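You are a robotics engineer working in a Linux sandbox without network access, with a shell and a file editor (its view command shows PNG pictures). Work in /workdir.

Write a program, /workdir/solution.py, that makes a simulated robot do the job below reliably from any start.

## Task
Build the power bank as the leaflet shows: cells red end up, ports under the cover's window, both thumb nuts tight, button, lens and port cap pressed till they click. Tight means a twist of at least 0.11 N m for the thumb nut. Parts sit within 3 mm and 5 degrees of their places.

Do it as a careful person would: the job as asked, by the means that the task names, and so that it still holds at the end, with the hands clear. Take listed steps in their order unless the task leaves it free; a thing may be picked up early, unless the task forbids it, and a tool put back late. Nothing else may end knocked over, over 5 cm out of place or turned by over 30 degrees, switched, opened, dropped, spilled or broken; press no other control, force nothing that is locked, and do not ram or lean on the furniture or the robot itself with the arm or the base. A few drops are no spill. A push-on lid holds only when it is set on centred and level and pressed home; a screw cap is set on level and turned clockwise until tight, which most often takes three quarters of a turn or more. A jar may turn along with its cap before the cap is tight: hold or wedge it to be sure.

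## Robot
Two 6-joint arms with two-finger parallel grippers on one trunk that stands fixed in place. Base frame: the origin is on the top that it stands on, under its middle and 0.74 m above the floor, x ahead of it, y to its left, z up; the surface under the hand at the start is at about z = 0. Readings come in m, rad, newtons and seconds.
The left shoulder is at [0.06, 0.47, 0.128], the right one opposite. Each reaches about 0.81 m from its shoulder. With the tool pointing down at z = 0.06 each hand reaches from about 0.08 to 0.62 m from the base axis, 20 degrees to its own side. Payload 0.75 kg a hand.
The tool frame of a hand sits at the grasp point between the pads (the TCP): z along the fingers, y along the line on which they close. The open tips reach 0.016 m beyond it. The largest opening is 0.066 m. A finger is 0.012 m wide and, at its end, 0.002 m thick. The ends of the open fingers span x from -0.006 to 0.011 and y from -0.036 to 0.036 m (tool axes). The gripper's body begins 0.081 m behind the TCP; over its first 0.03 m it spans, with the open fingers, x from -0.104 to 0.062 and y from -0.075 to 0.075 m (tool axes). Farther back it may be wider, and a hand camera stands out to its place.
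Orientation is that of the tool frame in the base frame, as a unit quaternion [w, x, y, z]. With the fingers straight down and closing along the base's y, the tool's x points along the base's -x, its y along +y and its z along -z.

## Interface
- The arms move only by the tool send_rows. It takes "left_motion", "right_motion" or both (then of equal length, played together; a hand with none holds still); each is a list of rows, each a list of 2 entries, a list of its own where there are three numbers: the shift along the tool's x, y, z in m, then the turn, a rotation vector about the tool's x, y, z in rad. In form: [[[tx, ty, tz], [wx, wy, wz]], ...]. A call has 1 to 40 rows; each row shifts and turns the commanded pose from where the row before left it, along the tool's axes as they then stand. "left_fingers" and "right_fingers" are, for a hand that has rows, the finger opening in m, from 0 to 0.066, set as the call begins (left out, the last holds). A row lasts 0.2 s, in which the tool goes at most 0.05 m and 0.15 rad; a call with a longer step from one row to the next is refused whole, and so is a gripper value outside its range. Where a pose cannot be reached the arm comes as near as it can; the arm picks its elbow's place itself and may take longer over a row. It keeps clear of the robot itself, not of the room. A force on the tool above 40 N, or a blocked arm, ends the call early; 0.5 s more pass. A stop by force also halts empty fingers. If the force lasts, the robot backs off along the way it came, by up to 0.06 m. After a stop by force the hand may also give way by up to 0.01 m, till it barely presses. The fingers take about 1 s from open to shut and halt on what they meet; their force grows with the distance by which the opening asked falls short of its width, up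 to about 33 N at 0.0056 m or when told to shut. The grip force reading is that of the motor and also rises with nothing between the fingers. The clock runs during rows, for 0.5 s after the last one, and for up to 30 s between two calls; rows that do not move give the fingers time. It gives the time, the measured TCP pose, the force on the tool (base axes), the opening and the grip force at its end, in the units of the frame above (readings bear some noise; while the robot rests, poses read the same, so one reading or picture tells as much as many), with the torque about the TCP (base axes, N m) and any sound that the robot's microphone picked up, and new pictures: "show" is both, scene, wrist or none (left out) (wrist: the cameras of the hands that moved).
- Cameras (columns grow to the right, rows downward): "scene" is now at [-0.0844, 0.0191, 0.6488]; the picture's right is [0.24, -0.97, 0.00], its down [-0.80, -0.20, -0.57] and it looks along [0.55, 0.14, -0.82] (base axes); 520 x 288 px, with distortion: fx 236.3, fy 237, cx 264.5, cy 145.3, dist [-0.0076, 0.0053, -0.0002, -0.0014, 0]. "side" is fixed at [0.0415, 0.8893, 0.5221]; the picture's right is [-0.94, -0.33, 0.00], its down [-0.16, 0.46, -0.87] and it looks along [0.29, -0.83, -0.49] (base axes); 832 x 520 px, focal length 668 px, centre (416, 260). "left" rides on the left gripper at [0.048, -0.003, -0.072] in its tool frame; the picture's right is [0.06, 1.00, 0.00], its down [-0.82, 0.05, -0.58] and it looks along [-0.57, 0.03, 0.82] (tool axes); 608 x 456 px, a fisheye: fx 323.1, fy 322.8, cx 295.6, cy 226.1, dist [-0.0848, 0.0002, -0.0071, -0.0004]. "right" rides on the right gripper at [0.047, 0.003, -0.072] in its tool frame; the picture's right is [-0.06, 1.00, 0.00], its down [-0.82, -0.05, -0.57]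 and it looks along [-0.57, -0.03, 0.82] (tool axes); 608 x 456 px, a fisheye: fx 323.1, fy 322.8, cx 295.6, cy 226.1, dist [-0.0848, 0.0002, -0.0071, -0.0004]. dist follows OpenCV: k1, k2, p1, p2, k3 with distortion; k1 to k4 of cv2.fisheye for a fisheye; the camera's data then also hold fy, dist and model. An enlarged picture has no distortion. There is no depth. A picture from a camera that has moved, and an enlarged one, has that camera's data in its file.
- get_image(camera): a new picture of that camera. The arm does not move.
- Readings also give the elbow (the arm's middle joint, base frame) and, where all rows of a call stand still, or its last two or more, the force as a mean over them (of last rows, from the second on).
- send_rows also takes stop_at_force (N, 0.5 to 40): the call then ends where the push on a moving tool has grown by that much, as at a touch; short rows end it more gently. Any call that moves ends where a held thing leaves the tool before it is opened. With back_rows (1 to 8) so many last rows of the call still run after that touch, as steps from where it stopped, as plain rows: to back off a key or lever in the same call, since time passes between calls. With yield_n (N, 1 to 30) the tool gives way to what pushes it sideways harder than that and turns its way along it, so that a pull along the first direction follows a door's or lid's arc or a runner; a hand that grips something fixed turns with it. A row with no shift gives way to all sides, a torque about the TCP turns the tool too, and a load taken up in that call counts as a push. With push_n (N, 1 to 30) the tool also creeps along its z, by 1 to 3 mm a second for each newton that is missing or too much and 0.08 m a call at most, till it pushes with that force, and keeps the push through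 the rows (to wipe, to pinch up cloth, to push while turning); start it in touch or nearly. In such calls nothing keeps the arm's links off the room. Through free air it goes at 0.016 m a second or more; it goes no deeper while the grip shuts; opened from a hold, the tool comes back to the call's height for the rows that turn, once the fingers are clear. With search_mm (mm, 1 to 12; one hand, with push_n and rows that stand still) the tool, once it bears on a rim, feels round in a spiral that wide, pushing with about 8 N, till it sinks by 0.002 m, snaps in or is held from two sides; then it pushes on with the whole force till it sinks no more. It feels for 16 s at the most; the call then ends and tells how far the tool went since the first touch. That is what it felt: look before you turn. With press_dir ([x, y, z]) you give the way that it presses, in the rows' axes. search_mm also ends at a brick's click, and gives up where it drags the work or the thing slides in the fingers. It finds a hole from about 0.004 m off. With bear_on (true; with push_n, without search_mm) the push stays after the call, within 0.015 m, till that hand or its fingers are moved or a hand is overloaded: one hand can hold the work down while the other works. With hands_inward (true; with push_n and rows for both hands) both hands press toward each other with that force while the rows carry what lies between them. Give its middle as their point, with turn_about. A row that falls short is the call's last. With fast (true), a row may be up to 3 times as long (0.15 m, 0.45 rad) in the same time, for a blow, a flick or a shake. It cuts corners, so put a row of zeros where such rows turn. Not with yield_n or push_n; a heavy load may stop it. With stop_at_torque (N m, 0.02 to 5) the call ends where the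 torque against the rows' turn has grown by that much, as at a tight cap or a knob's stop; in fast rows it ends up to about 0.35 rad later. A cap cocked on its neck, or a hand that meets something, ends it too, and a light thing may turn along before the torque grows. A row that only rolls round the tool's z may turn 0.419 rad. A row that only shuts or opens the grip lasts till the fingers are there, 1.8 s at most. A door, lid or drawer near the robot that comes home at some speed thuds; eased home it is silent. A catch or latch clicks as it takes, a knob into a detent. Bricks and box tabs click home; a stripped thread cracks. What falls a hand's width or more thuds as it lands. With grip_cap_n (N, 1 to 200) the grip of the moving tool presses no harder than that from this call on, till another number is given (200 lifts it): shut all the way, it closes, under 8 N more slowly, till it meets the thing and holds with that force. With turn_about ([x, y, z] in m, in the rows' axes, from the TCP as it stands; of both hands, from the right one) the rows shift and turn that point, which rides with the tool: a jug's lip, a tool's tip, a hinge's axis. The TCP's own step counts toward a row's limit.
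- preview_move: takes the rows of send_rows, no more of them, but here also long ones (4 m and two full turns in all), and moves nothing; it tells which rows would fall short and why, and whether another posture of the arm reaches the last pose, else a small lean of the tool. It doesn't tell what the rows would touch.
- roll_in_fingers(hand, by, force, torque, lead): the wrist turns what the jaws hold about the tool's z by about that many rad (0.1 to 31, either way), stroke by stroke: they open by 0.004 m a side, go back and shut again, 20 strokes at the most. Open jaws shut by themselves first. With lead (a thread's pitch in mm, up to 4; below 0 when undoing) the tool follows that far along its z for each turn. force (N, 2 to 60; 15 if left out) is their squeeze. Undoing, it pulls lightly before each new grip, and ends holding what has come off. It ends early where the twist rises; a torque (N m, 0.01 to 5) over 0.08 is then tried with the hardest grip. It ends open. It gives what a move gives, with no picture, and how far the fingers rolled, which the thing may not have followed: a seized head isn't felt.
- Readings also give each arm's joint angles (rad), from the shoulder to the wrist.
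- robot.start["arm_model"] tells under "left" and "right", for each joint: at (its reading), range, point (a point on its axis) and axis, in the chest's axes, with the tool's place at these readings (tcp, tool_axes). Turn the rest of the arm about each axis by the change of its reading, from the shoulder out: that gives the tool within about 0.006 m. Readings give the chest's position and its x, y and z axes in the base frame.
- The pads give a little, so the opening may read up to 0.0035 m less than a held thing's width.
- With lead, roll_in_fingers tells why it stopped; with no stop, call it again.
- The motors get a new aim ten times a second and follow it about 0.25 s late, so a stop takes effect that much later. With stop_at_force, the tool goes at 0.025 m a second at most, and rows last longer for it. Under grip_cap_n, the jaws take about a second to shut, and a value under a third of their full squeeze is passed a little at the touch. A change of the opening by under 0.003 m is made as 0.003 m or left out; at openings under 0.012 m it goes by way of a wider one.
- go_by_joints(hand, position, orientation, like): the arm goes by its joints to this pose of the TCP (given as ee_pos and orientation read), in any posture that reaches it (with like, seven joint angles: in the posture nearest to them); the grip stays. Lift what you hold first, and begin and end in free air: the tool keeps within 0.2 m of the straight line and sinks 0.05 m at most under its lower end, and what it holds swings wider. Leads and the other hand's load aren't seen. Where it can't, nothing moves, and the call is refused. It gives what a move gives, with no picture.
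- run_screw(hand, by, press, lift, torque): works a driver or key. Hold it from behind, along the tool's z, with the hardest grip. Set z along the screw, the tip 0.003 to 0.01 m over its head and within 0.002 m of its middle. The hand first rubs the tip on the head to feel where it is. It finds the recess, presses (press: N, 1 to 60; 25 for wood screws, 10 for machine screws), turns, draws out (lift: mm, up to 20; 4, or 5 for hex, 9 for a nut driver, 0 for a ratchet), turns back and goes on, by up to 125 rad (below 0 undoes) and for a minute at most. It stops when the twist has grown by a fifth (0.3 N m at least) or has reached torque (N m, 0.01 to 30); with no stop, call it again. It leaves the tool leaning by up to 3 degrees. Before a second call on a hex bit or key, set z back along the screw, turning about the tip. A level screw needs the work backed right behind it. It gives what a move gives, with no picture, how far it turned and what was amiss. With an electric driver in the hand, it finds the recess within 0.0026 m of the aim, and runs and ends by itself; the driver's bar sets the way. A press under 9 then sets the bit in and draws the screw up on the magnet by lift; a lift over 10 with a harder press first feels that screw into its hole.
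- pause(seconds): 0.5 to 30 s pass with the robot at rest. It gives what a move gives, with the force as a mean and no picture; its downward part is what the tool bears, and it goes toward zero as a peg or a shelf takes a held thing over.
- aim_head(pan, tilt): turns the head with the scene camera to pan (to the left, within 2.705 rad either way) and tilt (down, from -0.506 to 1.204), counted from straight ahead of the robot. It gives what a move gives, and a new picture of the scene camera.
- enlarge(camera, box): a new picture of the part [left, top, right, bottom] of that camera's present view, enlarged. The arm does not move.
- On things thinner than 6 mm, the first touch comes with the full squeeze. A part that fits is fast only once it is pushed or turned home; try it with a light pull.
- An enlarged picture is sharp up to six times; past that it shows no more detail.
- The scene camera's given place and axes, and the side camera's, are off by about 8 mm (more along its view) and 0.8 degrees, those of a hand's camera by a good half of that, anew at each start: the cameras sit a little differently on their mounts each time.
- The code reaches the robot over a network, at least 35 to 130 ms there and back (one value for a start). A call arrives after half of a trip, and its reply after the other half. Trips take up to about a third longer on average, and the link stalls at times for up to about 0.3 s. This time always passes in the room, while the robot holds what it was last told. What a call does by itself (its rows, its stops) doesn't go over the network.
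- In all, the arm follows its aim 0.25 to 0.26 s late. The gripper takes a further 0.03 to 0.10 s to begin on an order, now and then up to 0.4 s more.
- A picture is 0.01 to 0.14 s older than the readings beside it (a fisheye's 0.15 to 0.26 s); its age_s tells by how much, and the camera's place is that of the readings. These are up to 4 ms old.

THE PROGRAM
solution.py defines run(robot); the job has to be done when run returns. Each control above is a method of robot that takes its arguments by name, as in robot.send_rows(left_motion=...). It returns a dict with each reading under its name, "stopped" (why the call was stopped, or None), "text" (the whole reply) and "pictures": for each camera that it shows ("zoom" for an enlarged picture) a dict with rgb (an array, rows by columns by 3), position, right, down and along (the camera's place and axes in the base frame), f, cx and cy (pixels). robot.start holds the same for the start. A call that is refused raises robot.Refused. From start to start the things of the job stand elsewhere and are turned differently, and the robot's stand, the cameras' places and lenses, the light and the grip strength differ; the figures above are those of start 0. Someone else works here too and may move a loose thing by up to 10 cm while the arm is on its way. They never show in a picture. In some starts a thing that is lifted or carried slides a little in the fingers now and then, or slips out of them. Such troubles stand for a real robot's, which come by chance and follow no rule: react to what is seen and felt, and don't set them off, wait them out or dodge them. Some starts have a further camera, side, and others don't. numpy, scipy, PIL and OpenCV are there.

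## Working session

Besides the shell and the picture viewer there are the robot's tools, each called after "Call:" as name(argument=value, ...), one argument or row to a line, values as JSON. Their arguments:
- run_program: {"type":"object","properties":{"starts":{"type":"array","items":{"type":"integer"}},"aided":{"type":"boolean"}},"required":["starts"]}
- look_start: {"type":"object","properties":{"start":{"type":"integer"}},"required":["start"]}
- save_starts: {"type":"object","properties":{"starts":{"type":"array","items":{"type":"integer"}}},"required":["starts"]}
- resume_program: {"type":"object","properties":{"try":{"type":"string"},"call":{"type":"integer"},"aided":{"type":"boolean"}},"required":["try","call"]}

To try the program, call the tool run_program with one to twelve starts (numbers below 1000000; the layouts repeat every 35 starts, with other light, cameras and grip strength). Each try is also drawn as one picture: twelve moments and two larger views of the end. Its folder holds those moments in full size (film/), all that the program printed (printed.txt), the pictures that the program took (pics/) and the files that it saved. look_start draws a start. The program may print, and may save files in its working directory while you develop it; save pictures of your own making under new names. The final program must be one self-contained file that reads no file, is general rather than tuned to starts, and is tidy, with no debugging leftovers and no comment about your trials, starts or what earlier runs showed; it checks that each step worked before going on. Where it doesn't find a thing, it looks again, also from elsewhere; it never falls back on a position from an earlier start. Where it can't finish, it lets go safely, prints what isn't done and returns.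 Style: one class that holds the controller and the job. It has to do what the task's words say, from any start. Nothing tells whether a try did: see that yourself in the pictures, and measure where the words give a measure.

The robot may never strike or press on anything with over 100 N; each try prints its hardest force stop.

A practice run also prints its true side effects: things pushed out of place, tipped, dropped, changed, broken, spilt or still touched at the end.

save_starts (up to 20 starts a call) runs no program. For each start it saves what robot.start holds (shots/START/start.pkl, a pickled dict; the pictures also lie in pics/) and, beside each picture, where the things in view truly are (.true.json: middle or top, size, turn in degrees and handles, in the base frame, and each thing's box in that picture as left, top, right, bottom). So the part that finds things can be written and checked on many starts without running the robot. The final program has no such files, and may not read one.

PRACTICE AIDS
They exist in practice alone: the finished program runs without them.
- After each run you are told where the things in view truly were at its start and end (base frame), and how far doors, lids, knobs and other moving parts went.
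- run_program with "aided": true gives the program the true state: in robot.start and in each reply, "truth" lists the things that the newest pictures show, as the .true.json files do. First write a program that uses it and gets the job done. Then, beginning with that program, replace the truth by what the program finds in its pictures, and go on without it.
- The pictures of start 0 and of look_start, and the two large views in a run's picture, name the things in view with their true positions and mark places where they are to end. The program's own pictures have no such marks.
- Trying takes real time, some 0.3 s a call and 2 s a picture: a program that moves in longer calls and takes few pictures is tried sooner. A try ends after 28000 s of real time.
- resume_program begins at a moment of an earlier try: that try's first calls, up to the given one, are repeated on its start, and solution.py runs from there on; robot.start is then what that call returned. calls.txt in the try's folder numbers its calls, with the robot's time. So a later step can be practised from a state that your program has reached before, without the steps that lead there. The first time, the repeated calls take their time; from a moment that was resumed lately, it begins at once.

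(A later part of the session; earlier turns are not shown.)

```bash
cd /workdir; cat src/b_kit.py
```

```text
# ---------------------------------------------------------------- the kit
# A part's frame lies in the middle of its underside, with z up and y along its length.

MAT_LOW, MAT_HIGH, MAT_TOP = np.array([0.208, -0.140]), np.array([0.478, 0.480]), 0.008
BASE = np.array([0.308, 0.170, 0.016])            # the middle of the base plate's top
RODS = ((0, 0.052), (0, -0.052))                  # from the middle of any part of the stack
ROD_TOP = 0.1235
HOLES = [(x * 0.0106, y * 0.0106) for x in (1, -1) for y in (-3, -1, 1, 3)]
WINDOW, BUTTON_POST, LENS_POST = (0, 0.018), (0, -0.012), (0, -0.030)
PORTS = ((0, 0.0261), (0, 0.0101))
RESTS = {"plate": (0.251, 0.010, 0.020), "board": (0.331, 0.010, 0.020), "cover": (0.418, 0.010, 0.020)}
SOCKETS = [(x, y) for x in (0.248, 0.300) for y in (0.29, 0.34, 0.39, 0.44)]
STACK_SIDES = ((0, (0, -0.08)), (90, (0.05, 0)), (270, (-0.05, 0)), (180, (0, 0.08)))      # a yaw and a place
PINS = [(x, -0.092) for x in (0.243, 0.288, 0.333, 0.378)]
LEANS = (0, 8, -8, 16, -16, 24, -24)              # of the hand on a part, in degrees
ALONG = np.array((0, 18, -18, 32, -32, 48, -48)) * MM      # where a flat part may be held, out of a tight place
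FALLEN = 20 * DEG                                 # the tilt from which a part no longer counts as standing


def bore(radius, height, eye, end, centre=(0, 0)):
    """The mouth of a bore in a part's top (end 1) or underside (end -1), if the eye sees it well."""
    steep = end * (eye[2] - height) > 0.35 * np.hypot(*eye[:2])
    return rim(circle(radius, 16, centre), height, -BRIGHT)[:16 * steep]


def cage_edges(eye):
    mouths = [bore(9.4 * MM, (20 + 20 * end) * MM, eye, end, hole) for hole in HOLES for end in (1, -1)]
    return np.vstack([block(23 * MM, 44 * MM, 0, 40 * MM, REDDER, eye), *mouths])


def cell_edges(eye):
    top, not_grey, not_red = 64.4 * MM, (0.6, -0.35, -0.8), (-0.2, -0.1, 1.0)
    edges = [cylinder(9.15 * MM, 0, top, GREEN, eye, 1 * MM)]
    if eye[2] - top > 0.2 * np.hypot(*eye[:2]):
        edges += [rim(circle(7 * MM), top, not_grey), silhouette(circle(3.65 * MM, 16), top, 65 * MM, -RED, eye)]
    if -eye[2] > 0.2 * np.hypot(*eye[:2]):
        edges.append(rim(circle(6.7 * MM, 16), 0, not_red))
    return np.vstack(edges)


def plate_edges(eye):
    return np.vstack([silhouette(rectangle(22 * MM, 57 * MM), 0, 4 * MM, WARM, eye)]
                     + [rim(rectangle(4.1 * MM, 38.15 * MM, centre=(x, 0)), 4 * MM, -WARM) for x in (-0.0106, 0.0106)]
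                     + [rim(circle(2.45 * MM, 10, rod), 4 * MM, -REDDER) for rod in RODS])


def spacer_edges(eye):
    ends = [bore(2.23 * MM, (6 + 5 * end) * MM, eye, end) for end in (1, -1)]
    return np.vstack([cylinder(6.03 * MM, 0, 12.05 * MM, REDDER, eye, 0.55 * MM), *ends])


def board_edges(eye):
    chips = (((14.1, -7.2), (5.4, 5.4), 5.6), ((0.2, -12.3), (3.9, 3.9), 7.2), ((-13.7, -23.3), (4.05, 5.05), 2.6))
    return np.vstack([silhouette(rectangle(*np.multiply(half, MM), 1.3 * MM, np.multiply(centre, MM)),
                                 1.6 * MM, top * MM, BLACK, eye) for centre, half, top in chips]
                     + [rim(rectangle(7.1 * MM, 2.7 * MM, 1.3 * MM, port), 11.5 * MM, REDDER) for port in PORTS]
                     + [rim(circle(2.45 * MM, 12, rod), 1.6 * MM, -BRIGHT) for rod in RODS])


def case_edges(eye):
    mouths = [rim(rectangle(27 * MM, 59 * MM, corner=3 * MM), end, -REDDER)
              for end in (0, 92 * MM) if (eye[2] - end) * (end - MM) > 0]
    return np.vstack([block(29 * MM, 61 * MM, 0, 92 * MM, WARM, eye, 3 * MM), *mouths])


def cover_edges(eye):
    return np.vstack([silhouette(rectangle(29 * MM, 61 * MM, corner=2 * MM), 0, 5 * MM, BLACK, eye, 1.2 * MM),
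                      cylinder(3.05 * MM, 5.2 * MM, 10.5 * MM, BRIGHT, eye, 0.2 * MM, BUTTON_POST),
                      cylinder(4.5 * MM, 5.2 * MM, 10.5 * MM, BRIGHT, eye, 0.2 * MM, LENS_POST)])


def nut_edges(eye):
    return np.vstack([clear_of(cylinder(8.9 * MM, 3 * MM, 13 * MM, WARM, eye, 0.3 * MM), eye, 5.5 * MM, 0, 3 * MM),
                      clear_of(cylinder(5.5 * MM, 0, 3 * MM, WARM, eye, 0.2 * MM), eye, 9 * MM, 3 * MM, 13 * MM),
                      bore(2.28 * MM, 13 * MM, eye, 1), bore(2.28 * MM, 0, eye, -1)])


def cap_edges(eye):
    rib, grey = rectangle(5.9 * MM, 11.7 * MM, 2 * MM, corner=2 * MM), np.array([1.0, 0.0, -0.4])
    flange = silhouette(rectangle(11.5 * MM, 17.9 * MM, 1.5 * MM), 4.1 * MM, 6.2 * MM, grey, eye, 0.6 * MM)
    foot = rim(rib, 6.2 * MM, -BRIGHT)
    return np.vstack([past(flange, eye, 6.4 * MM, 12.2 * MM, 15.8 * MM),
                      past(silhouette(rib, 6 * MM, 15.8 * MM, grey, eye, 1 * MM), eye, 12 * MM, 18.4 * MM, 6.2 * MM),
                      foot[((foot[:, :3] - eye) * foot[:, 6:9]).sum(1) > 0.3 * eye[2]]])


def button_edges(eye):
    return np.vstack([cylinder(6.45 * MM, 0, 12.15 * MM, RED, eye, 1.1 * MM), bore(3.2 * MM, 0.7 * MM, eye, -1)])


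def lens_edges(eye):
    return np.vstack([cylinder(7.95 * MM, 0, 12.15 * MM, WARM, eye, 1 * MM), bore(4.7 * MM, 0.7 * MM, eye, -1)])


def rod_edges(eye, rods=RODS):
    """The threaded ends of the rods, with their round tips, in the base's frame."""
    edges, angles = [], np.linspace(0.05, 0.95, 12)[:, None] * np.pi
    for rod in rods:
        middle = np.array([*rod, ROD_TOP - BASE[2] - 2 * MM])
        sight = (middle - eye) / np.linalg.norm(middle - eye)
        across = np.cross(sight, UP) / np.hypot(*sight[:2])
        outward = np.cos(angles) * across + np.sin(angles) * np.cross(across, sight)
        edges += [edge_rows(middle + 2 * MM * outward, np.cross(sight, outward), -outward, BRIGHT),
                  flanks(2 * MM, middle[2] - 9 * MM, middle[2], BRIGHT, eye, 6, rod)]
    return np.vstack(edges)


def leaflet_edges(_):
    """The middle of the line on which the leaflet stands."""
    return edge_rows(np.outer(np.linspace(-0.15, 0.15, 30), (0, 1, 0)), (0, 1, 0), (0.47, 0, 0.88), REDDER)


def border_edges(eye):
    middle, half = (MAT_LOW + MAT_HIGH) / 2, (MAT_HIGH - MAT_LOW) / 2
    border = silhouette(rectangle(*half, 8 * MM, middle, 15 * MM), 0, MAT_TOP, -GREEN, eye, 2 * MM)
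    border[border[:, 6] > 0.5, 9:] = (-0.4, -0.5, 0.9)
    return border


def mat_edges(eye):
    """What lies fixed on the mat before the work begins: its border, the base's contacts and rods, the plate."""
    dots = np.vstack([rim(circle(5.1 * MM, 12, hole), 0, BRIGHT) for hole in HOLES])
    base = [dots[np.abs(dots[:, 7]) < 0.8]] + [flanks(2 * MM, 0.03, 0.1, WARM, eye - BASE, 16, rod) for rod in RODS]
    return np.vstack([border_edges(eye), placed(frame(BASE), np.vstack(base)),
                      placed(frame(RESTS["plate"]), plate_edges(eye - RESTS["plate"]))])


def skin(outline, bottom, top, spacing=4 * MM):
    """Points on the sides of an upright prism."""
    heights = np.linspace(bottom, top, int((top - bottom) / spacing) + 2)
    return np.vstack([outline[0] + height * UP for height in heights])


def grip(width, height, angle, along=0.0, pad=PAD, yaw=-90, across=0.0):
    """The hand's pose on a part, closing along the part's x and leaning from its z by an angle, and its cost."""
    pose = tool_pose((across, along, height), yaw * DEG, angle * DEG) @ frame(-np.array(pad))
    cost = 0.03 * abs(along) + 0.2 * (pad[2] - PAD[2]) + 0.3 * abs(pad[0] - PAD[0])
    return SimpleNamespace(pose=pose, width=width, least=width, cost=cost)


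def kind(name, edges, size, height, width=None, turns=None, hue=None, slack=0, leans=LEANS):
    """A kind of part. Size is a diameter and a height, or three lengths, in mm. The fingers take it at height and
    span width there. Turns is how many times round it looks the same, hue its shares of red, green and blue,
    and slack how far from its middle it may be held."""
    size, round_part = np.array(size) * MM, len(size) == 2
    outline = circle(size[0] / 2, 20) if round_part else rectangle(*size[:2] / 2, corner=0)
    flips = [frame((0, 0, size[-1]), (0, np.pi, 0))] * (edges in (cage_edges, spacer_edges, case_edges))
    turns, width = turns or (24 if round_part else 2), width * MM if width else size[0]
    return SimpleNamespace(
        name=name, edges=edges, round=round_part, height=size[-1], half=size[[0, -2]] / 2, hue=hue,
        width=width, turns=turns, skin=skin(outline, 0, size[-1]),
        alike=[flip @ frame(turn=(0, 0, 2 * np.pi * turn / turns))
               for flip in [np.eye(4)] + flips for turn in range(turns)],
        grips=[grip(width, (height + (height > 5) * abs(lean) / 16) * MM, lean, along * MM, yaw=yaw)
               for along in sorted({0, slack, -slack}) for lean in leans for yaw in (-90, 90)[:1 + (turns == 1)]]
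        + [grip(width, height * MM, 0, pad=PAD + (aside, 0, 0)) for aside in (-2.5 * MM, 2.5 * MM) if round_part])


CAGE = kind("cage", cage_edges, (46, 88, 40), 32, hue=(34, 33, 32), slack=21)
CELL = kind("cell", cell_edges, (18.3, 65), 59, hue=(23, 47, 29), leans=(0, 8, 16, 24))      # to see its side
PLATE = kind("plate", plate_edges, (44, 114, 4), 2)
SPACER = kind("spacer", spacer_edges, (12, 12), 7.5, hue=(33, 33, 33))
BOARD = kind("board", board_edges, (44, 114, 1.6), 0.8, turns=1)
CASE = kind("case", case_edges, (58, 122, 92), 82, hue=(62, 26, 12), slack=25)
COVER = kind("cover", cover_edges, (58, 122, 5), 2.5, turns=1)
NUT = kind("thumb nut", nut_edges, (18, 13), 9, hue=(46, 38, 15))
CAP = kind("port cap", cap_edges, (23, 36, 16), 13, width=12, hue=(29, 32, 38))
BUTTON = kind("button", button_edges, (13, 12), 7.5, hue=(60, 20, 20))
LENS = kind("lens", lens_edges, (16, 12), 7.5, hue=(42, 39, 18))
NUT.skin = np.vstack([skin(circle(5.5 * MM, 20), 0, 0)[:20], skin(circle(9 * MM, 20), 3 * MM, NUT.height)])
FLAT, BOXES = (COVER, PLATE, BOARD), (CASE, CAGE)


def rolled_grip(kind, roll, lean, along):
    """A grip on a box from another side of its length. If it is not square to the faces, the box may turn in it."""
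    square, roll = roll == 90, roll * DEG
    held = grip(kind.width * np.cos(roll) + kind.height * np.sin(roll), 15 * MM * square, lean, along)
    held.pose = frame(kind.height / 2 * UP, (0, -roll, 0)) @ held.pose
    held.least, held.cost = kind.height, held.cost + 1.5 * MM * (not square)
    return held


# Further grips, to get a part out of a tight place or off its side: round the cage, on the wall in the case's mouth,
# along the cap's rib, on the cover's posts and the board's ports, and on a flat part with the very tips.
# A nut is turned on the axis of the wrist.
CAGE.grips += [rolled_grip(CAGE, roll, lean, along * MM)
               for roll in range(15, 91, 15) for lean in (0, 14, -14) for along in (0, 21, -21)]
CASE.grips += [grip(2 * MM, 83 * MM, way * angle, wall * MM, yaw=0, across=way * 12 * MM)
               for angle in (30, 38) for way in (1, -1) for wall in (60, -60)]
CAP.grips += [grip(24 * MM, (13 + abs(lean) / 16) * MM, lean, yaw=0) for lean in LEANS]
COVER.grips += [grip(25.5 * MM, (11.2 + abs(lean) / 16) * MM, lean, -21.7 * MM, yaw=yaw)
                for lean in LEANS[:5] for yaw in (0, 180)]
BOARD.grips += [grip(21.4 * MM, 10 * MM, lean, 18.1 * MM, yaw=yaw) for lean in LEANS for yaw in (0, 180)]
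for flat in FLAT:
    flat.grips += [grip(flat.width, 0.4 * flat.height, 0, along, (PAD[0], 0, 0.0162 - 0.4 * flat.height), yaw)
                   for along in ALONG for yaw in (-90, 90)]
SCREWING = grip(NUT.width, 10.5 * MM, 0, pad=PAD * UP)


def resting(kind, yaw, tilt=0, lift=0.0):
    """A part's pose with its middle over the origin and its lowest point at the lift. Angles are in degrees."""
    pose = frame(turn=(0, 0, yaw * DEG)) @ frame(turn=(tilt * DEG, 0, 0)) @ frame(-kind.height / 2 * UP)
    return shifted(pose, z=lift - carried(pose, kind.skin)[:, 2].min())


def standing(kind, lifts=(0.0,)):
    yaws = range(0, 360 // kind.turns, 15 if kind.round else 4)
    return [resting(kind, yaw, 0, lift) for lift in lifts for yaw in yaws]


def toppled(kind, tilt=90, spacing=30, lift=0.0):
    return [resting(kind, yaw, tilt, lift) for yaw in range(0, 360, spacing)]


def tipped(kind, tilts, yaws, pitches=(0,)):
    """The poses of a box that has tipped over its long edge, and by a pitch over its short one."""
    poses = [frame(turn=(pitch * DEG, 0, 0)) @ frame(turn=(0, tilt * DEG, 0)) @ frame(-kind.height / 2 * UP)
             for tilt in tilts for pitch in pitches]
    return [frame(-carried(pose, kind.skin)[:, 2].min() * UP, (0, 0, yaw * DEG)) @ pose for pose in poses for yaw in yaws]


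def middle_of(kind, pose):
    return carried(pose, kind.height / 2 * UP)


def turning_grips(kind, angles, anywhere=False):
    """Grips across a round part that does not stand, some with the very ends of the fingers. It is taken at its
    waist to stand it up (a cell near its red end), and anywhere to shift it."""
    waists = (8 * MM if kind is NUT else kind.height / 2) + np.array((0, 3, -3) if anywhere else [0]) * MM
    reaches = (0.011, 0.014, 0.0165)
    if kind is CELL:
        waists, reaches = (0.033, 0.02, 0.046, 0.006, 0.059) if anywhere else [0.046], (0.011, 0.0135)
    grips = [grip(kind.width, waist, way * angle, pad=(PAD[0], 0, reach))
             for waist in waists for angle in angles for way in (1, -1) for reach in reaches]
    for each in grips:
        each.cost += 0.03 * abs(carried(each.pose, PAD)[2] - waists[0])
    return grips


def grips_for(kind, pose):
    return turning_grips(kind, (90,), anywhere=True) if kind.round and tilt_of(pose) > FALLEN else kind.grips


def aslant(kind, pose):
    """The slant of a flat part, which may lie with one edge on something, and grips that just reach its low edge."""
    slant = frame(turn=turn_of(frame(turn=(0, 0, -yaw_of(pose))) @ pose))
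    low, high = np.percentile(carried(slant, kind.skin), (0, 100), axis=0)
    slant = shifted(slant, *-(low + high)[:2] / 2, -low[2])
    grips = [grip(high[0] - low[0], 0, lean, along, yaw=yaw) for lean in LEANS for along in ALONG for yaw in (-90, 90)]
    for each in grips:
        each.pose = inverse(slant) @ shifted(each.pose, z=-carried(each.pose, FINGER_CORNERS)[:, 2].min())
        each.cost += 1 * MM
    return slant, grips


# A cell's tilts, with the lift of its lowest point: it may lean in a socket, or lie on one or on two.
CELL_SLANTS = ((15, 0.004), (30, 0.008), (45, 0.011), (70, 0), (90, 0), (90, 0.015), (110, 0))

# What is sought, from large to small: a kind, the ways it may rest, its hue, and whether it takes a close look.
# Without any ways to rest, it is sought where it could lean on the stack.
SOUGHT = ([(kind, standing(kind), None, False) for kind in BOXES]
          + [(kind, tipped(kind, range(-75, 91, 15), range(0, 180, 9)), kind.hue, True) for kind in BOXES]
          + [(kind, standing(kind, (0.012, 0.0)), None, False) for kind in FLAT]
          + [(kind, None, None, True) for kind in FLAT]
          + [(CELL, standing(CELL), None, False), (CELL, toppled(CELL, 90, 6)[:30], CELL.hue, True),
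             (CELL, toppled(CELL, 28, 15, 0.008), CELL.hue, True), (CAP, standing(CAP)[::2], CAP.hue, True)]
          + [(kind, standing(kind) + toppled(kind), kind.hue, True) for kind in (BUTTON, LENS, NUT, SPACER)])

# What stands on the mat for good: the rods, the base in its nest, the sockets, rests and pins, and the mat's edge.
# Beside it: the phones and their cables.
FIXTURES = np.vstack(
    [skin(circle(2 * MM, 6, BASE[:2] + rod), BASE[2], ROD_TOP) for rod in RODS]
    + [skin(rectangle(*half, centre=BASE[:2]), MAT_TOP, BASE[2] + MM)
       for half in ((0.031, 0.063), (0.037, 0.045), (0.024, 0.069))]
    + [skin(circle(0.012, 20, socket), MAT_TOP, 0.024, 0.01) for socket in SOCKETS]
    + [skin(rectangle(0.013, 0.003, centre=(x, y + end)), MAT_TOP, z)
       for x, y, z in RESTS.values() for end in (-0.034, 0.034)]
    + [skin(circle(2 * MM, 6, pin), MAT_TOP, 0.017) for pin in PINS]
    + [rectangle(*(MAT_HIGH - MAT_LOW) / 2 - inset, 2 * MM, (MAT_HIGH + MAT_LOW) / 2)[0] + (MAT_TOP - drop) * UP
       for inset, drop in ((0, 2 * MM), (2 * MM, 0))]
    + [skin(rectangle(0.09, 0.04, 0.004, (0.525, -0.209)), 0.004, 0.024, 0.006),
       skin(rectangle(0.093, 0.036, 0.004, (0.293, -0.214)), 0.003, 0.005)])
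LETTERING = skin(rectangle(0.006, 0.08, centre=(0.22, 0.17)), MAT_TOP, MAT_TOP)
ARM_FOOT = np.vstack([skin(circle(0.1, 90), 0.004, 0.02, 0.01), skin(circle(0.06, 50), 0.02, 0.15, 0.01)])


def floor_under(points):
    return MAT_TOP * np.all((points[..., :2] > MAT_LOW) & (points[..., :2] < MAT_HIGH), axis=-1)


def before_leaflet(foot, points):
    """How far points are at least in front of the leaflet, which leans back from its foot, or to its right."""
    return np.maximum(carried(inverse(foot), points) @ (-0.88, 0, 0.38), -0.1 - points[:, 1])


def settled(kind, pose):
    """The pose, put level and down on the floor where it is nearly so."""
    tilt, level = tilt_of(pose) / DEG, 90 * round(tilt_of(pose) / DEG / 90)
    if tilt > 2.5 and not kind.round:
        return pose
    if abs(tilt - level) < 7:
        tilt = level
    rest = resting(kind, (np.arctan2(pose[0, 2], -pose[1, 2]) if kind.round else yaw_of(pose)) / DEG, tilt)
    place = np.subtract(*(carried(each, 0.8 * kind.height * UP) for each in (pose, rest)))
    place[2] = next((floor for floor in (0, MAT_TOP) if abs(place[2] - floor) < 2.5 * MM), place[2])
    return shifted(rest, *place)


def stage(kind, place, height, entry, guide=None, drop=0, crowd=0):
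    """A step of the leaflet. Heights are in mm over the base plate: that of the part's underside at the end, and
    where it first meets its guide. Guide gives the edges, in the base's frame, that show past the held part.
    A part with a drop is let go that much above its seat, where the fingers have no room. Crowd is how far
    its neighbours rise above the entry, and bite how far it has to sink to count as in."""
    bite = 4.5 if kind is CELL else 0.4 * min(entry - height, 8)
    return SimpleNamespace(kind=kind, seat=frame((*place, height * MM)), entry=(entry - height) * MM, guide=guide,
                           drop=drop * MM, crowd=crowd * MM, bite=bite * MM)


def hole_guide(hole):
    return lambda eye: rim(circle(9.4 * MM, 40, hole), 40 * MM, -BRIGHT)


def rod_guide(rod):
    return lambda eye: rod_edges(eye, [rod])


def cover_guide(eye):
    return placed(frame(92 * MM * UP), cover_edges(eye - 92 * MM * UP))


STAGES = ([stage(CAGE, (0, 0), 0, 5)]
          + [stage(CELL, hole, 0, 40, hole_guide(hole), drop=12, crowd=25) for hole in HOLES]
          + [stage(PLATE, (0, 0), 65, 107.5)]
          + [stage(SPACER, rod, 69, 107.5, rod_guide(rod)) for rod in RODS]
          + [stage(BOARD, (0, 0), 81, 107.5), stage(CASE, (0, 0), 0, 82.5), stage(COVER, (0, 0), 92, 107.5, drop=7.5)]
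          + [stage(NUT, rod, 97, 107.5, rod_guide(rod), drop=5) for rod in RODS]
          + [stage(BUTTON, BUTTON_POST, 97, 103, cover_guide), stage(LENS, LENS_POST, 97, 103, cover_guide, crowd=7),
             stage(CAP, WINDOW, 93, 97, cover_guide, crowd=13)])
SNAPPING = (BUTTON, LENS, CAP)


# ---------------------------------------------------------------- telling the parts


def same_place(part, kind, pose, tolerance):
    return np.linalg.norm((middle_of(part.kind, part.pose) - middle_of(kind, pose))[:2]) < tolerance


def loose_part(kind, found):
    """The part that a fit shows, if the fit is good."""
    return SimpleNamespace(kind=kind, pose=settled(kind, found.pose), sure=True) if found.share > 0.52 else None


def likeness(views, kind, pose, hue):
    """How well the colour of a part's upper side agrees with a hue, from 0 to 1."""
    points = carried(pose, kind.skin)
    points = points[points[:, 2] > min(points[:, 2].max() - 2 * MM, points[:, 2].min() + 0.03)]
    colour = np.median(mosaic(views, 0.35 * points.mean(0) + 0.65 * points[None])[0][0], axis=0)
    return np.exp(-np.sum((100 * colour / (colour.sum() + 1) - hue) ** 2) / 150)


def candidates(views, kind, rests, hue, floor, count):
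    """The likeliest poses for so many parts of a kind, with a few to spare."""
    if not count:
        return []
    if rests is None:
        return [shifted(resting(kind, yaw, 55, MAT_TOP), *(BASE[:2] + place)) for yaw, place in STACK_SIDES]
    rated = [(score * (likeness(views, kind, pose, hue) if hue else 1), pose)
             for score, pose in matches(views, kind.edges, rests, floor, 30 if hue else count + 2)]
    rated.sort(key=lambda entry: -entry[0])
    return [pose for score, pose in rated[:count + 3] if score > (0.35 if hue else 0.25)]


def refit(views, kind, pose):
    """Rates a pose by each view on its own, since the views disagree by what the arm's calibration misses."""
    fits = [fit([view], kind.edges, pose, (0.001, 0.001, 0.0002, 0.01, 0.01, 0.04), 1.5 * MM) for view in views]
    return SimpleNamespace(pose=pose, share=np.mean([each.share for each in fits]),
                           lead=sum(each.lead for each in fits))


def ways_to_rest(kind, pose):
    """The ways in which a part may rest if it is seen at about this pose."""
    heading = np.arctan2(pose[0, 2], -pose[1, 2]) / DEG
    if kind in FLAT and tilt_of(pose) > FALLEN:
        return [resting(kind, heading + turn + 90 - 90 * end, end * tilt, lift) for end in (1, -1)[:2 // kind.turns]
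                for turn in range(-40, 41, 10) for tilt in range(25, 80, 10) for lift in (0, 0.012)]
    if kind is CELL:
        slanted = [resting(kind, heading + turn, *slant) for turn in (0, 180) for slant in CELL_SLANTS]
        return standing(kind) + slanted + [resting(kind, 0, 180)]
    if kind.round:
        upside_down = [] if kind is SPACER else [resting(kind, 0, 180)]
        return standing(kind) + toppled(kind) + upside_down + (toppled(kind, 43, 45) if kind is NUT else [])
    yaws = yaw_of(pose) / DEG + np.array((-8, 0, 8))
    if kind in BOXES:
        return tipped(kind, range(-75, 91, 15), yaws, (0, 14, -14)) + tipped(kind, [90], range(0, 180, 9))
    return [resting(kind, yaw) for yaw in yaws]


def identify(views, kind, pose, note):
    """Tries the ways in which a part, or one of a like colour, may rest at about this pose, and gives the best."""
    guesses, middle = [], middle_of(kind, pose)
    doubt = 0.04 if kind in BOXES + FLAT else 0.016 if kind is CELL else 0.006
    floors = {float(floor_under(middle + 0.008 * side)) for side in AROUND}
    spread = (0.003, 0.003, 0.0015, 0.06, 0.06, 0.2)
    for each in (NUT, LENS) if kind is NUT or kind is LENS else (kind,):
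        for rest in ways_to_rest(each, pose):
            for floor in floors:
                for start in scan(views[0], each.edges, [shifted(rest, *middle[:2], floor)], doubt, 1):
                    guesses.append((each, fit(views, each.edges, start, spread, doubt / 4)))
    guesses.sort(key=lambda guess: -guess[1].lead)
    guesses = [(each, refit(views, each, settled(each, found.pose))) for each, found in guesses[:10]]
    guesses.sort(key=lambda guess: -guess[1].lead)
    note("identify", kind.name, middle * 1000, ["%s t%.0f y%.0f z%.0f %.2f %d" % (k.name[:4], tilt_of(f.pose) / DEG, np.arctan2(f.pose[0, 2], -f.pose[1, 2]) / DEG, 1000 * middle_of(k, f.pose)[2], f.share, f.lead) for k, f in guesses[:5]])
    return loose_part(*guesses[0]) if guesses else None
```

```bash
cd /workdir; cat src/e_plan.py
```

```text
    # ---- planning the grips

    def room(self, arm, pose, width, gape, obstacles):
        """Rates a pose of the hand by the room that it has, and by how easy it is for the arm."""
        if pose[2, 2] > -0.4 or not self.reaches(arm, pose) or not self.reaches(arm, shifted(pose, z=0.04)):
            return -1.0
        if any(np.all(np.abs(gap(pose, other)) < np.repeat((8 * MM, 6 * DEG), 3)) for other in arm.barred):
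            return -1.0
        widest = min(width + 2 * gape, OPEN)
        corners = carried(pose, np.vstack([*finger_points(widest), HAND_CORNERS]))
        q = self.joints(arm, pose) + arm.calibration[:6]
        room = min(3 * (corners[:, 2] - floor_under(corners)).min(), before_leaflet(self.leaflet, corners).min(),
                   0.03 * (q[2] - 0.7), 0.5 * foot_clearance(arm.side, q - arm.calibration[:6], widest))
        room = hand_distance(carried(inverse(pose), obstacles), width, widest).min(initial=room)
        strain = 0.3 * abs(q[5]) + abs(q[3]) + 3 * max(0.7 - q[4], 0) + 3 * min(np.arccos(-pose[2, 2]), 0.5)
        return min(room, 0.004 + 0.1 * min(room, 0.012)) - 0.0005 * strain

    def best_turn(self, arm, kind, pose, grip, gape, obstacles, askew=False):
        """Of the poses that look like this one, that in which the grip has most room, and its rating.
        Askew allows one finger to be a little higher than the other on a round part."""
        turns = [(abs(each[2, 0]) * kind.round, each) for each in pose @ kind.alike]
        rated = [(self.room(arm, each @ grip.pose, grip.width, gape, obstacles) - 4 * MM * slant, each)
                 for slant, each in turns if slant < (0.3 if askew else 0.12)]
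        return max(rated, key=lambda entry: entry[0], default=(-1.0, pose))

    def endings(self, part, arms, grips, goals):
        """For each arm and grip, the best of the rated goals at which to let the part go."""
        goals = sorted(goals, key=lambda goal: -goal[0])
        goals = [(worth, pose, self.obstacles(pose, [part])) for worth, pose in goals]
        endings = []
        for arm in arms:
            for grip in grips:
                ending = SimpleNamespace(arm=arm, part=part, grip=grip, rating=-0.02, end=None, stage=None)
                for worth, pose, obstacles in goals:
                    if worth > ending.rating:
                        room, end = self.best_turn(arm, part.kind, pose, grip, RELEASE, obstacles)
                        room -= 1.2 * MM * (floor_under(pose[:3, 3]) == 0)
                        if min(room, worth) > ending.rating:
                            ending.rating, ending.end = min(room, worth), end
                endings.append(ending)
        return [ending for ending in endings if ending.end is not None]

    def best_plan(self, part, pose, endings, without=()):
        """The best of the endings for a part that is taken up at this pose. Where it lies now, it may be cramped."""
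        obstacles, best, now = self.obstacles(pose, [part, *without]), SimpleNamespace(rating=-1.0), pose is part.pose
        for ending in sorted(endings, key=lambda ending: -ending.rating):
            for gape in (GAPE, NARROW)[:1 + now]:
                cost = ending.grip.cost + 0.4 * (GAPE - gape)
                if ending.rating + 0.6 * MM - cost < best.rating:
                    break
                room, start = self.best_turn(ending.arm, part.kind, pose, ending.grip, gape, obstacles, askew=now)
                rating = min(room, ending.rating) + 0.1 * max(room, ending.rating) - cost
                if rating > best.rating:
                    best = SimpleNamespace(**{**vars(ending), "rating": rating, "start": start, "gape": gape})
                if not -0.02 < room < 0:
                    break
        return best

    def free_spots(self, part, shunned=None):
        """Places where a part can stand well clear of all else, the mat's first, and not next to a shunned part."""
        places = grid((0.13, -0.11), (0.45, 0.56), 0.01).reshape(-1, 3)
        if shunned:
            away = np.linalg.norm((places - middle_of(shunned.kind, shunned.pose))[:, :2], axis=1)
            places = places[away > NEXT_TO + 0.005]
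        places[:, 2] = floor_under(places)
        clear = KDTree(np.vstack([self.obstacles(without=[part]), LETTERING])[:, :2]).query(places[:, :2])[0]
        size = np.linalg.norm(part.kind.half) if not part.kind.round else max(part.kind.half[0], part.kind.height / 2)
        clear[np.all(np.abs(places - BASE)[:, :2] < (0.04, 0.072), axis=1)] = 0
        worth = np.minimum(clear - size, 0.04) + 3 * places[:, 2] - 0.02 * np.linalg.norm(places - BASE, axis=1)
        spots = []
        for index in np.argsort(-worth):
            if clear[index] > size + 6 * MM and all(np.linalg.norm(places[index] - spot) > 0.055 for spot in spots):
                spots.append(places[index])
        return spots[:22]

    def seatings(self, part, stage):
        """The endings at a stage's seat. The best one counts as roomy, since no other seat will do."""
        grips = [SCREWING] if part.kind is NUT else [grip for grip in part.kind.grips if grip.width == part.kind.width]
        endings = self.endings(part, [self.left], grips, [(1.0, shifted(self.base @ stage.seat, z=stage.drop))])
        bonus = max([4 * MM - max(ending.rating for ending in endings), 0]) if endings else 0
        for ending in endings:
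            ending.stage, ending.rating = stage, ending.rating + bonus
        return endings

    def routes(self, part, stage, shunned=None):
        """Gives the endings of ever longer ways to the seat: straight there, by way of a free spot where the part
        is stood up, and by way of one more spot where it can be taken better."""
        kind, upright = part.kind, tilt_of(part.pose) < FALLEN
        endings = self.seatings(part, stage)
        yield endings
        spots = self.free_spots(part, shunned)
        if upright or not kind.round:
            stands = [shifted(resting(kind, yaw), *spot) for spot in spots for yaw in range(0, 360 // kind.turns, 30)]
            goals = [(self.best_plan(part, pose, endings).rating, pose) for pose in stands]
            if kind is CAGE and tilt_of(part.pose) > LEVEL:      # it is left on an edge, from which it falls upright
                edges = tipped(kind, (30, -30), [0])
                goals = [(worth, pose @ edge) for worth, pose in goals for edge in edges]
            yield self.endings(part, self.arms, grips_for(kind, part.pose), goals)
            if kind in FLAT:
                slant, grips = aslant(kind, part.pose)
                yield self.endings(part, self.arms, grips, [(worth, pose @ slant) for worth, pose in goals])
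            return
        worths = [self.best_plan(part, shifted(resting(kind, 0), *spot), endings).rating for spot in spots]
        stands = standing(kind) if kind is CELL else toppled(kind, 14)
        goals = [(worth, shifted(stand, *spot)) for worth, spot in zip(worths, spots) for stand in stands]
        endings = self.endings(part, self.arms, turning_grips(kind, (30, 40, 50, 58)), goals)
        yield endings
        lying = [shifted(rest, *spot) for spot in spots for rest in toppled(kind)]
        endings = sorted(endings, key=lambda ending: -ending.rating)[:12]
        goals = [(self.best_plan(part, pose, endings).rating, pose) for pose in lying]
        grips = turning_grips(kind, (45, 60, 75, 82, 90, 98, 105, 120, 135, 148), anywhere=True)
        yield self.endings(part, self.arms, grips, goals)

    def plan(self, stage, mishaps):
        """The next move toward a stage: of a part of its kind, or of one that is in the way.
        After mishaps a closer squeeze has to do, in which a finger may have to wedge the part aside."""
        parts = [part for part in self.parts if part.kind is stage.kind]
        parts = [part for part in parts if same_place(part, stage.kind, self.base @ stage.seat, 0.02)] or parts
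        best = SimpleNamespace(rating=-1.0)
        for level in zip_longest(*(self.routes(part, stage) for part in parts), fillvalue=[]):
            plans = [self.best_plan(part, part.pose, endings) for part, endings in zip(parts, level)]
            self.note("  level", [round(1000 * plan.rating, 1) for plan in plans])
            best = max([best] + plans, key=lambda plan: plan.rating)
            if best.rating > ROOMY:
                return best
        clearing = self.clearing(parts[0])
        if clearing.rating > max(best.rating, 0):
            return clearing
        if best.rating < -(5 + 2 * mishaps) * MM:
            raise Mishap("there is no room for the fingers")
        return best

    def refuge(self, arm):
        """Where to leave the held part: where it was, or in the open if it is a cell, which might not stay up."""
        part, hold = arm.plan.part, SimpleNamespace(pose=inverse(arm.held), width=arm.plan.grip.width)
        if part.kind is not CELL:
            return arm.plan.start
        rests = [(0.005, rest) for rest in standing(CELL)] + [(0.001, rest) for rest in toppled(CELL)]
        goals = [(worth, shifted(rest, *spot)) for spot in self.free_spots(part) for worth, rest in rests]
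        return next((ending.end for ending in self.endings(part, [arm], [hold], goals)), arm.plan.start)

    def ease(self, part, pose, without=()):
        """How well a part could be taken up at a pose, wherever it were to go."""
        anywhere = [SimpleNamespace(arm=arm, grip=grip, rating=0.01)
                    for arm in self.arms for grip in grips_for(part.kind, pose)]
        return self.best_plan(part, pose, anywhere, without).rating

    def clearing(self, part):
        """A move that takes away the neighbour which is most in the way of a part."""
        near = [other for other in self.parts if other is not part and same_place(other, part.kind, part.pose, NEXT_TO)]
        gains = [self.ease(part, part.pose, [other]) for other in near]
        if max(gains, default=-1) < self.ease(part, part.pose) + 0.3 * MM:
            return SimpleNamespace(rating=-1.0)
        other = near[np.argmax(gains)]
        _, *shifts = self.routes(other, next(stage for stage in STAGES if stage.kind is other.kind), part)
        return self.best_plan(other, other.pose, sum(shifts, []))
```

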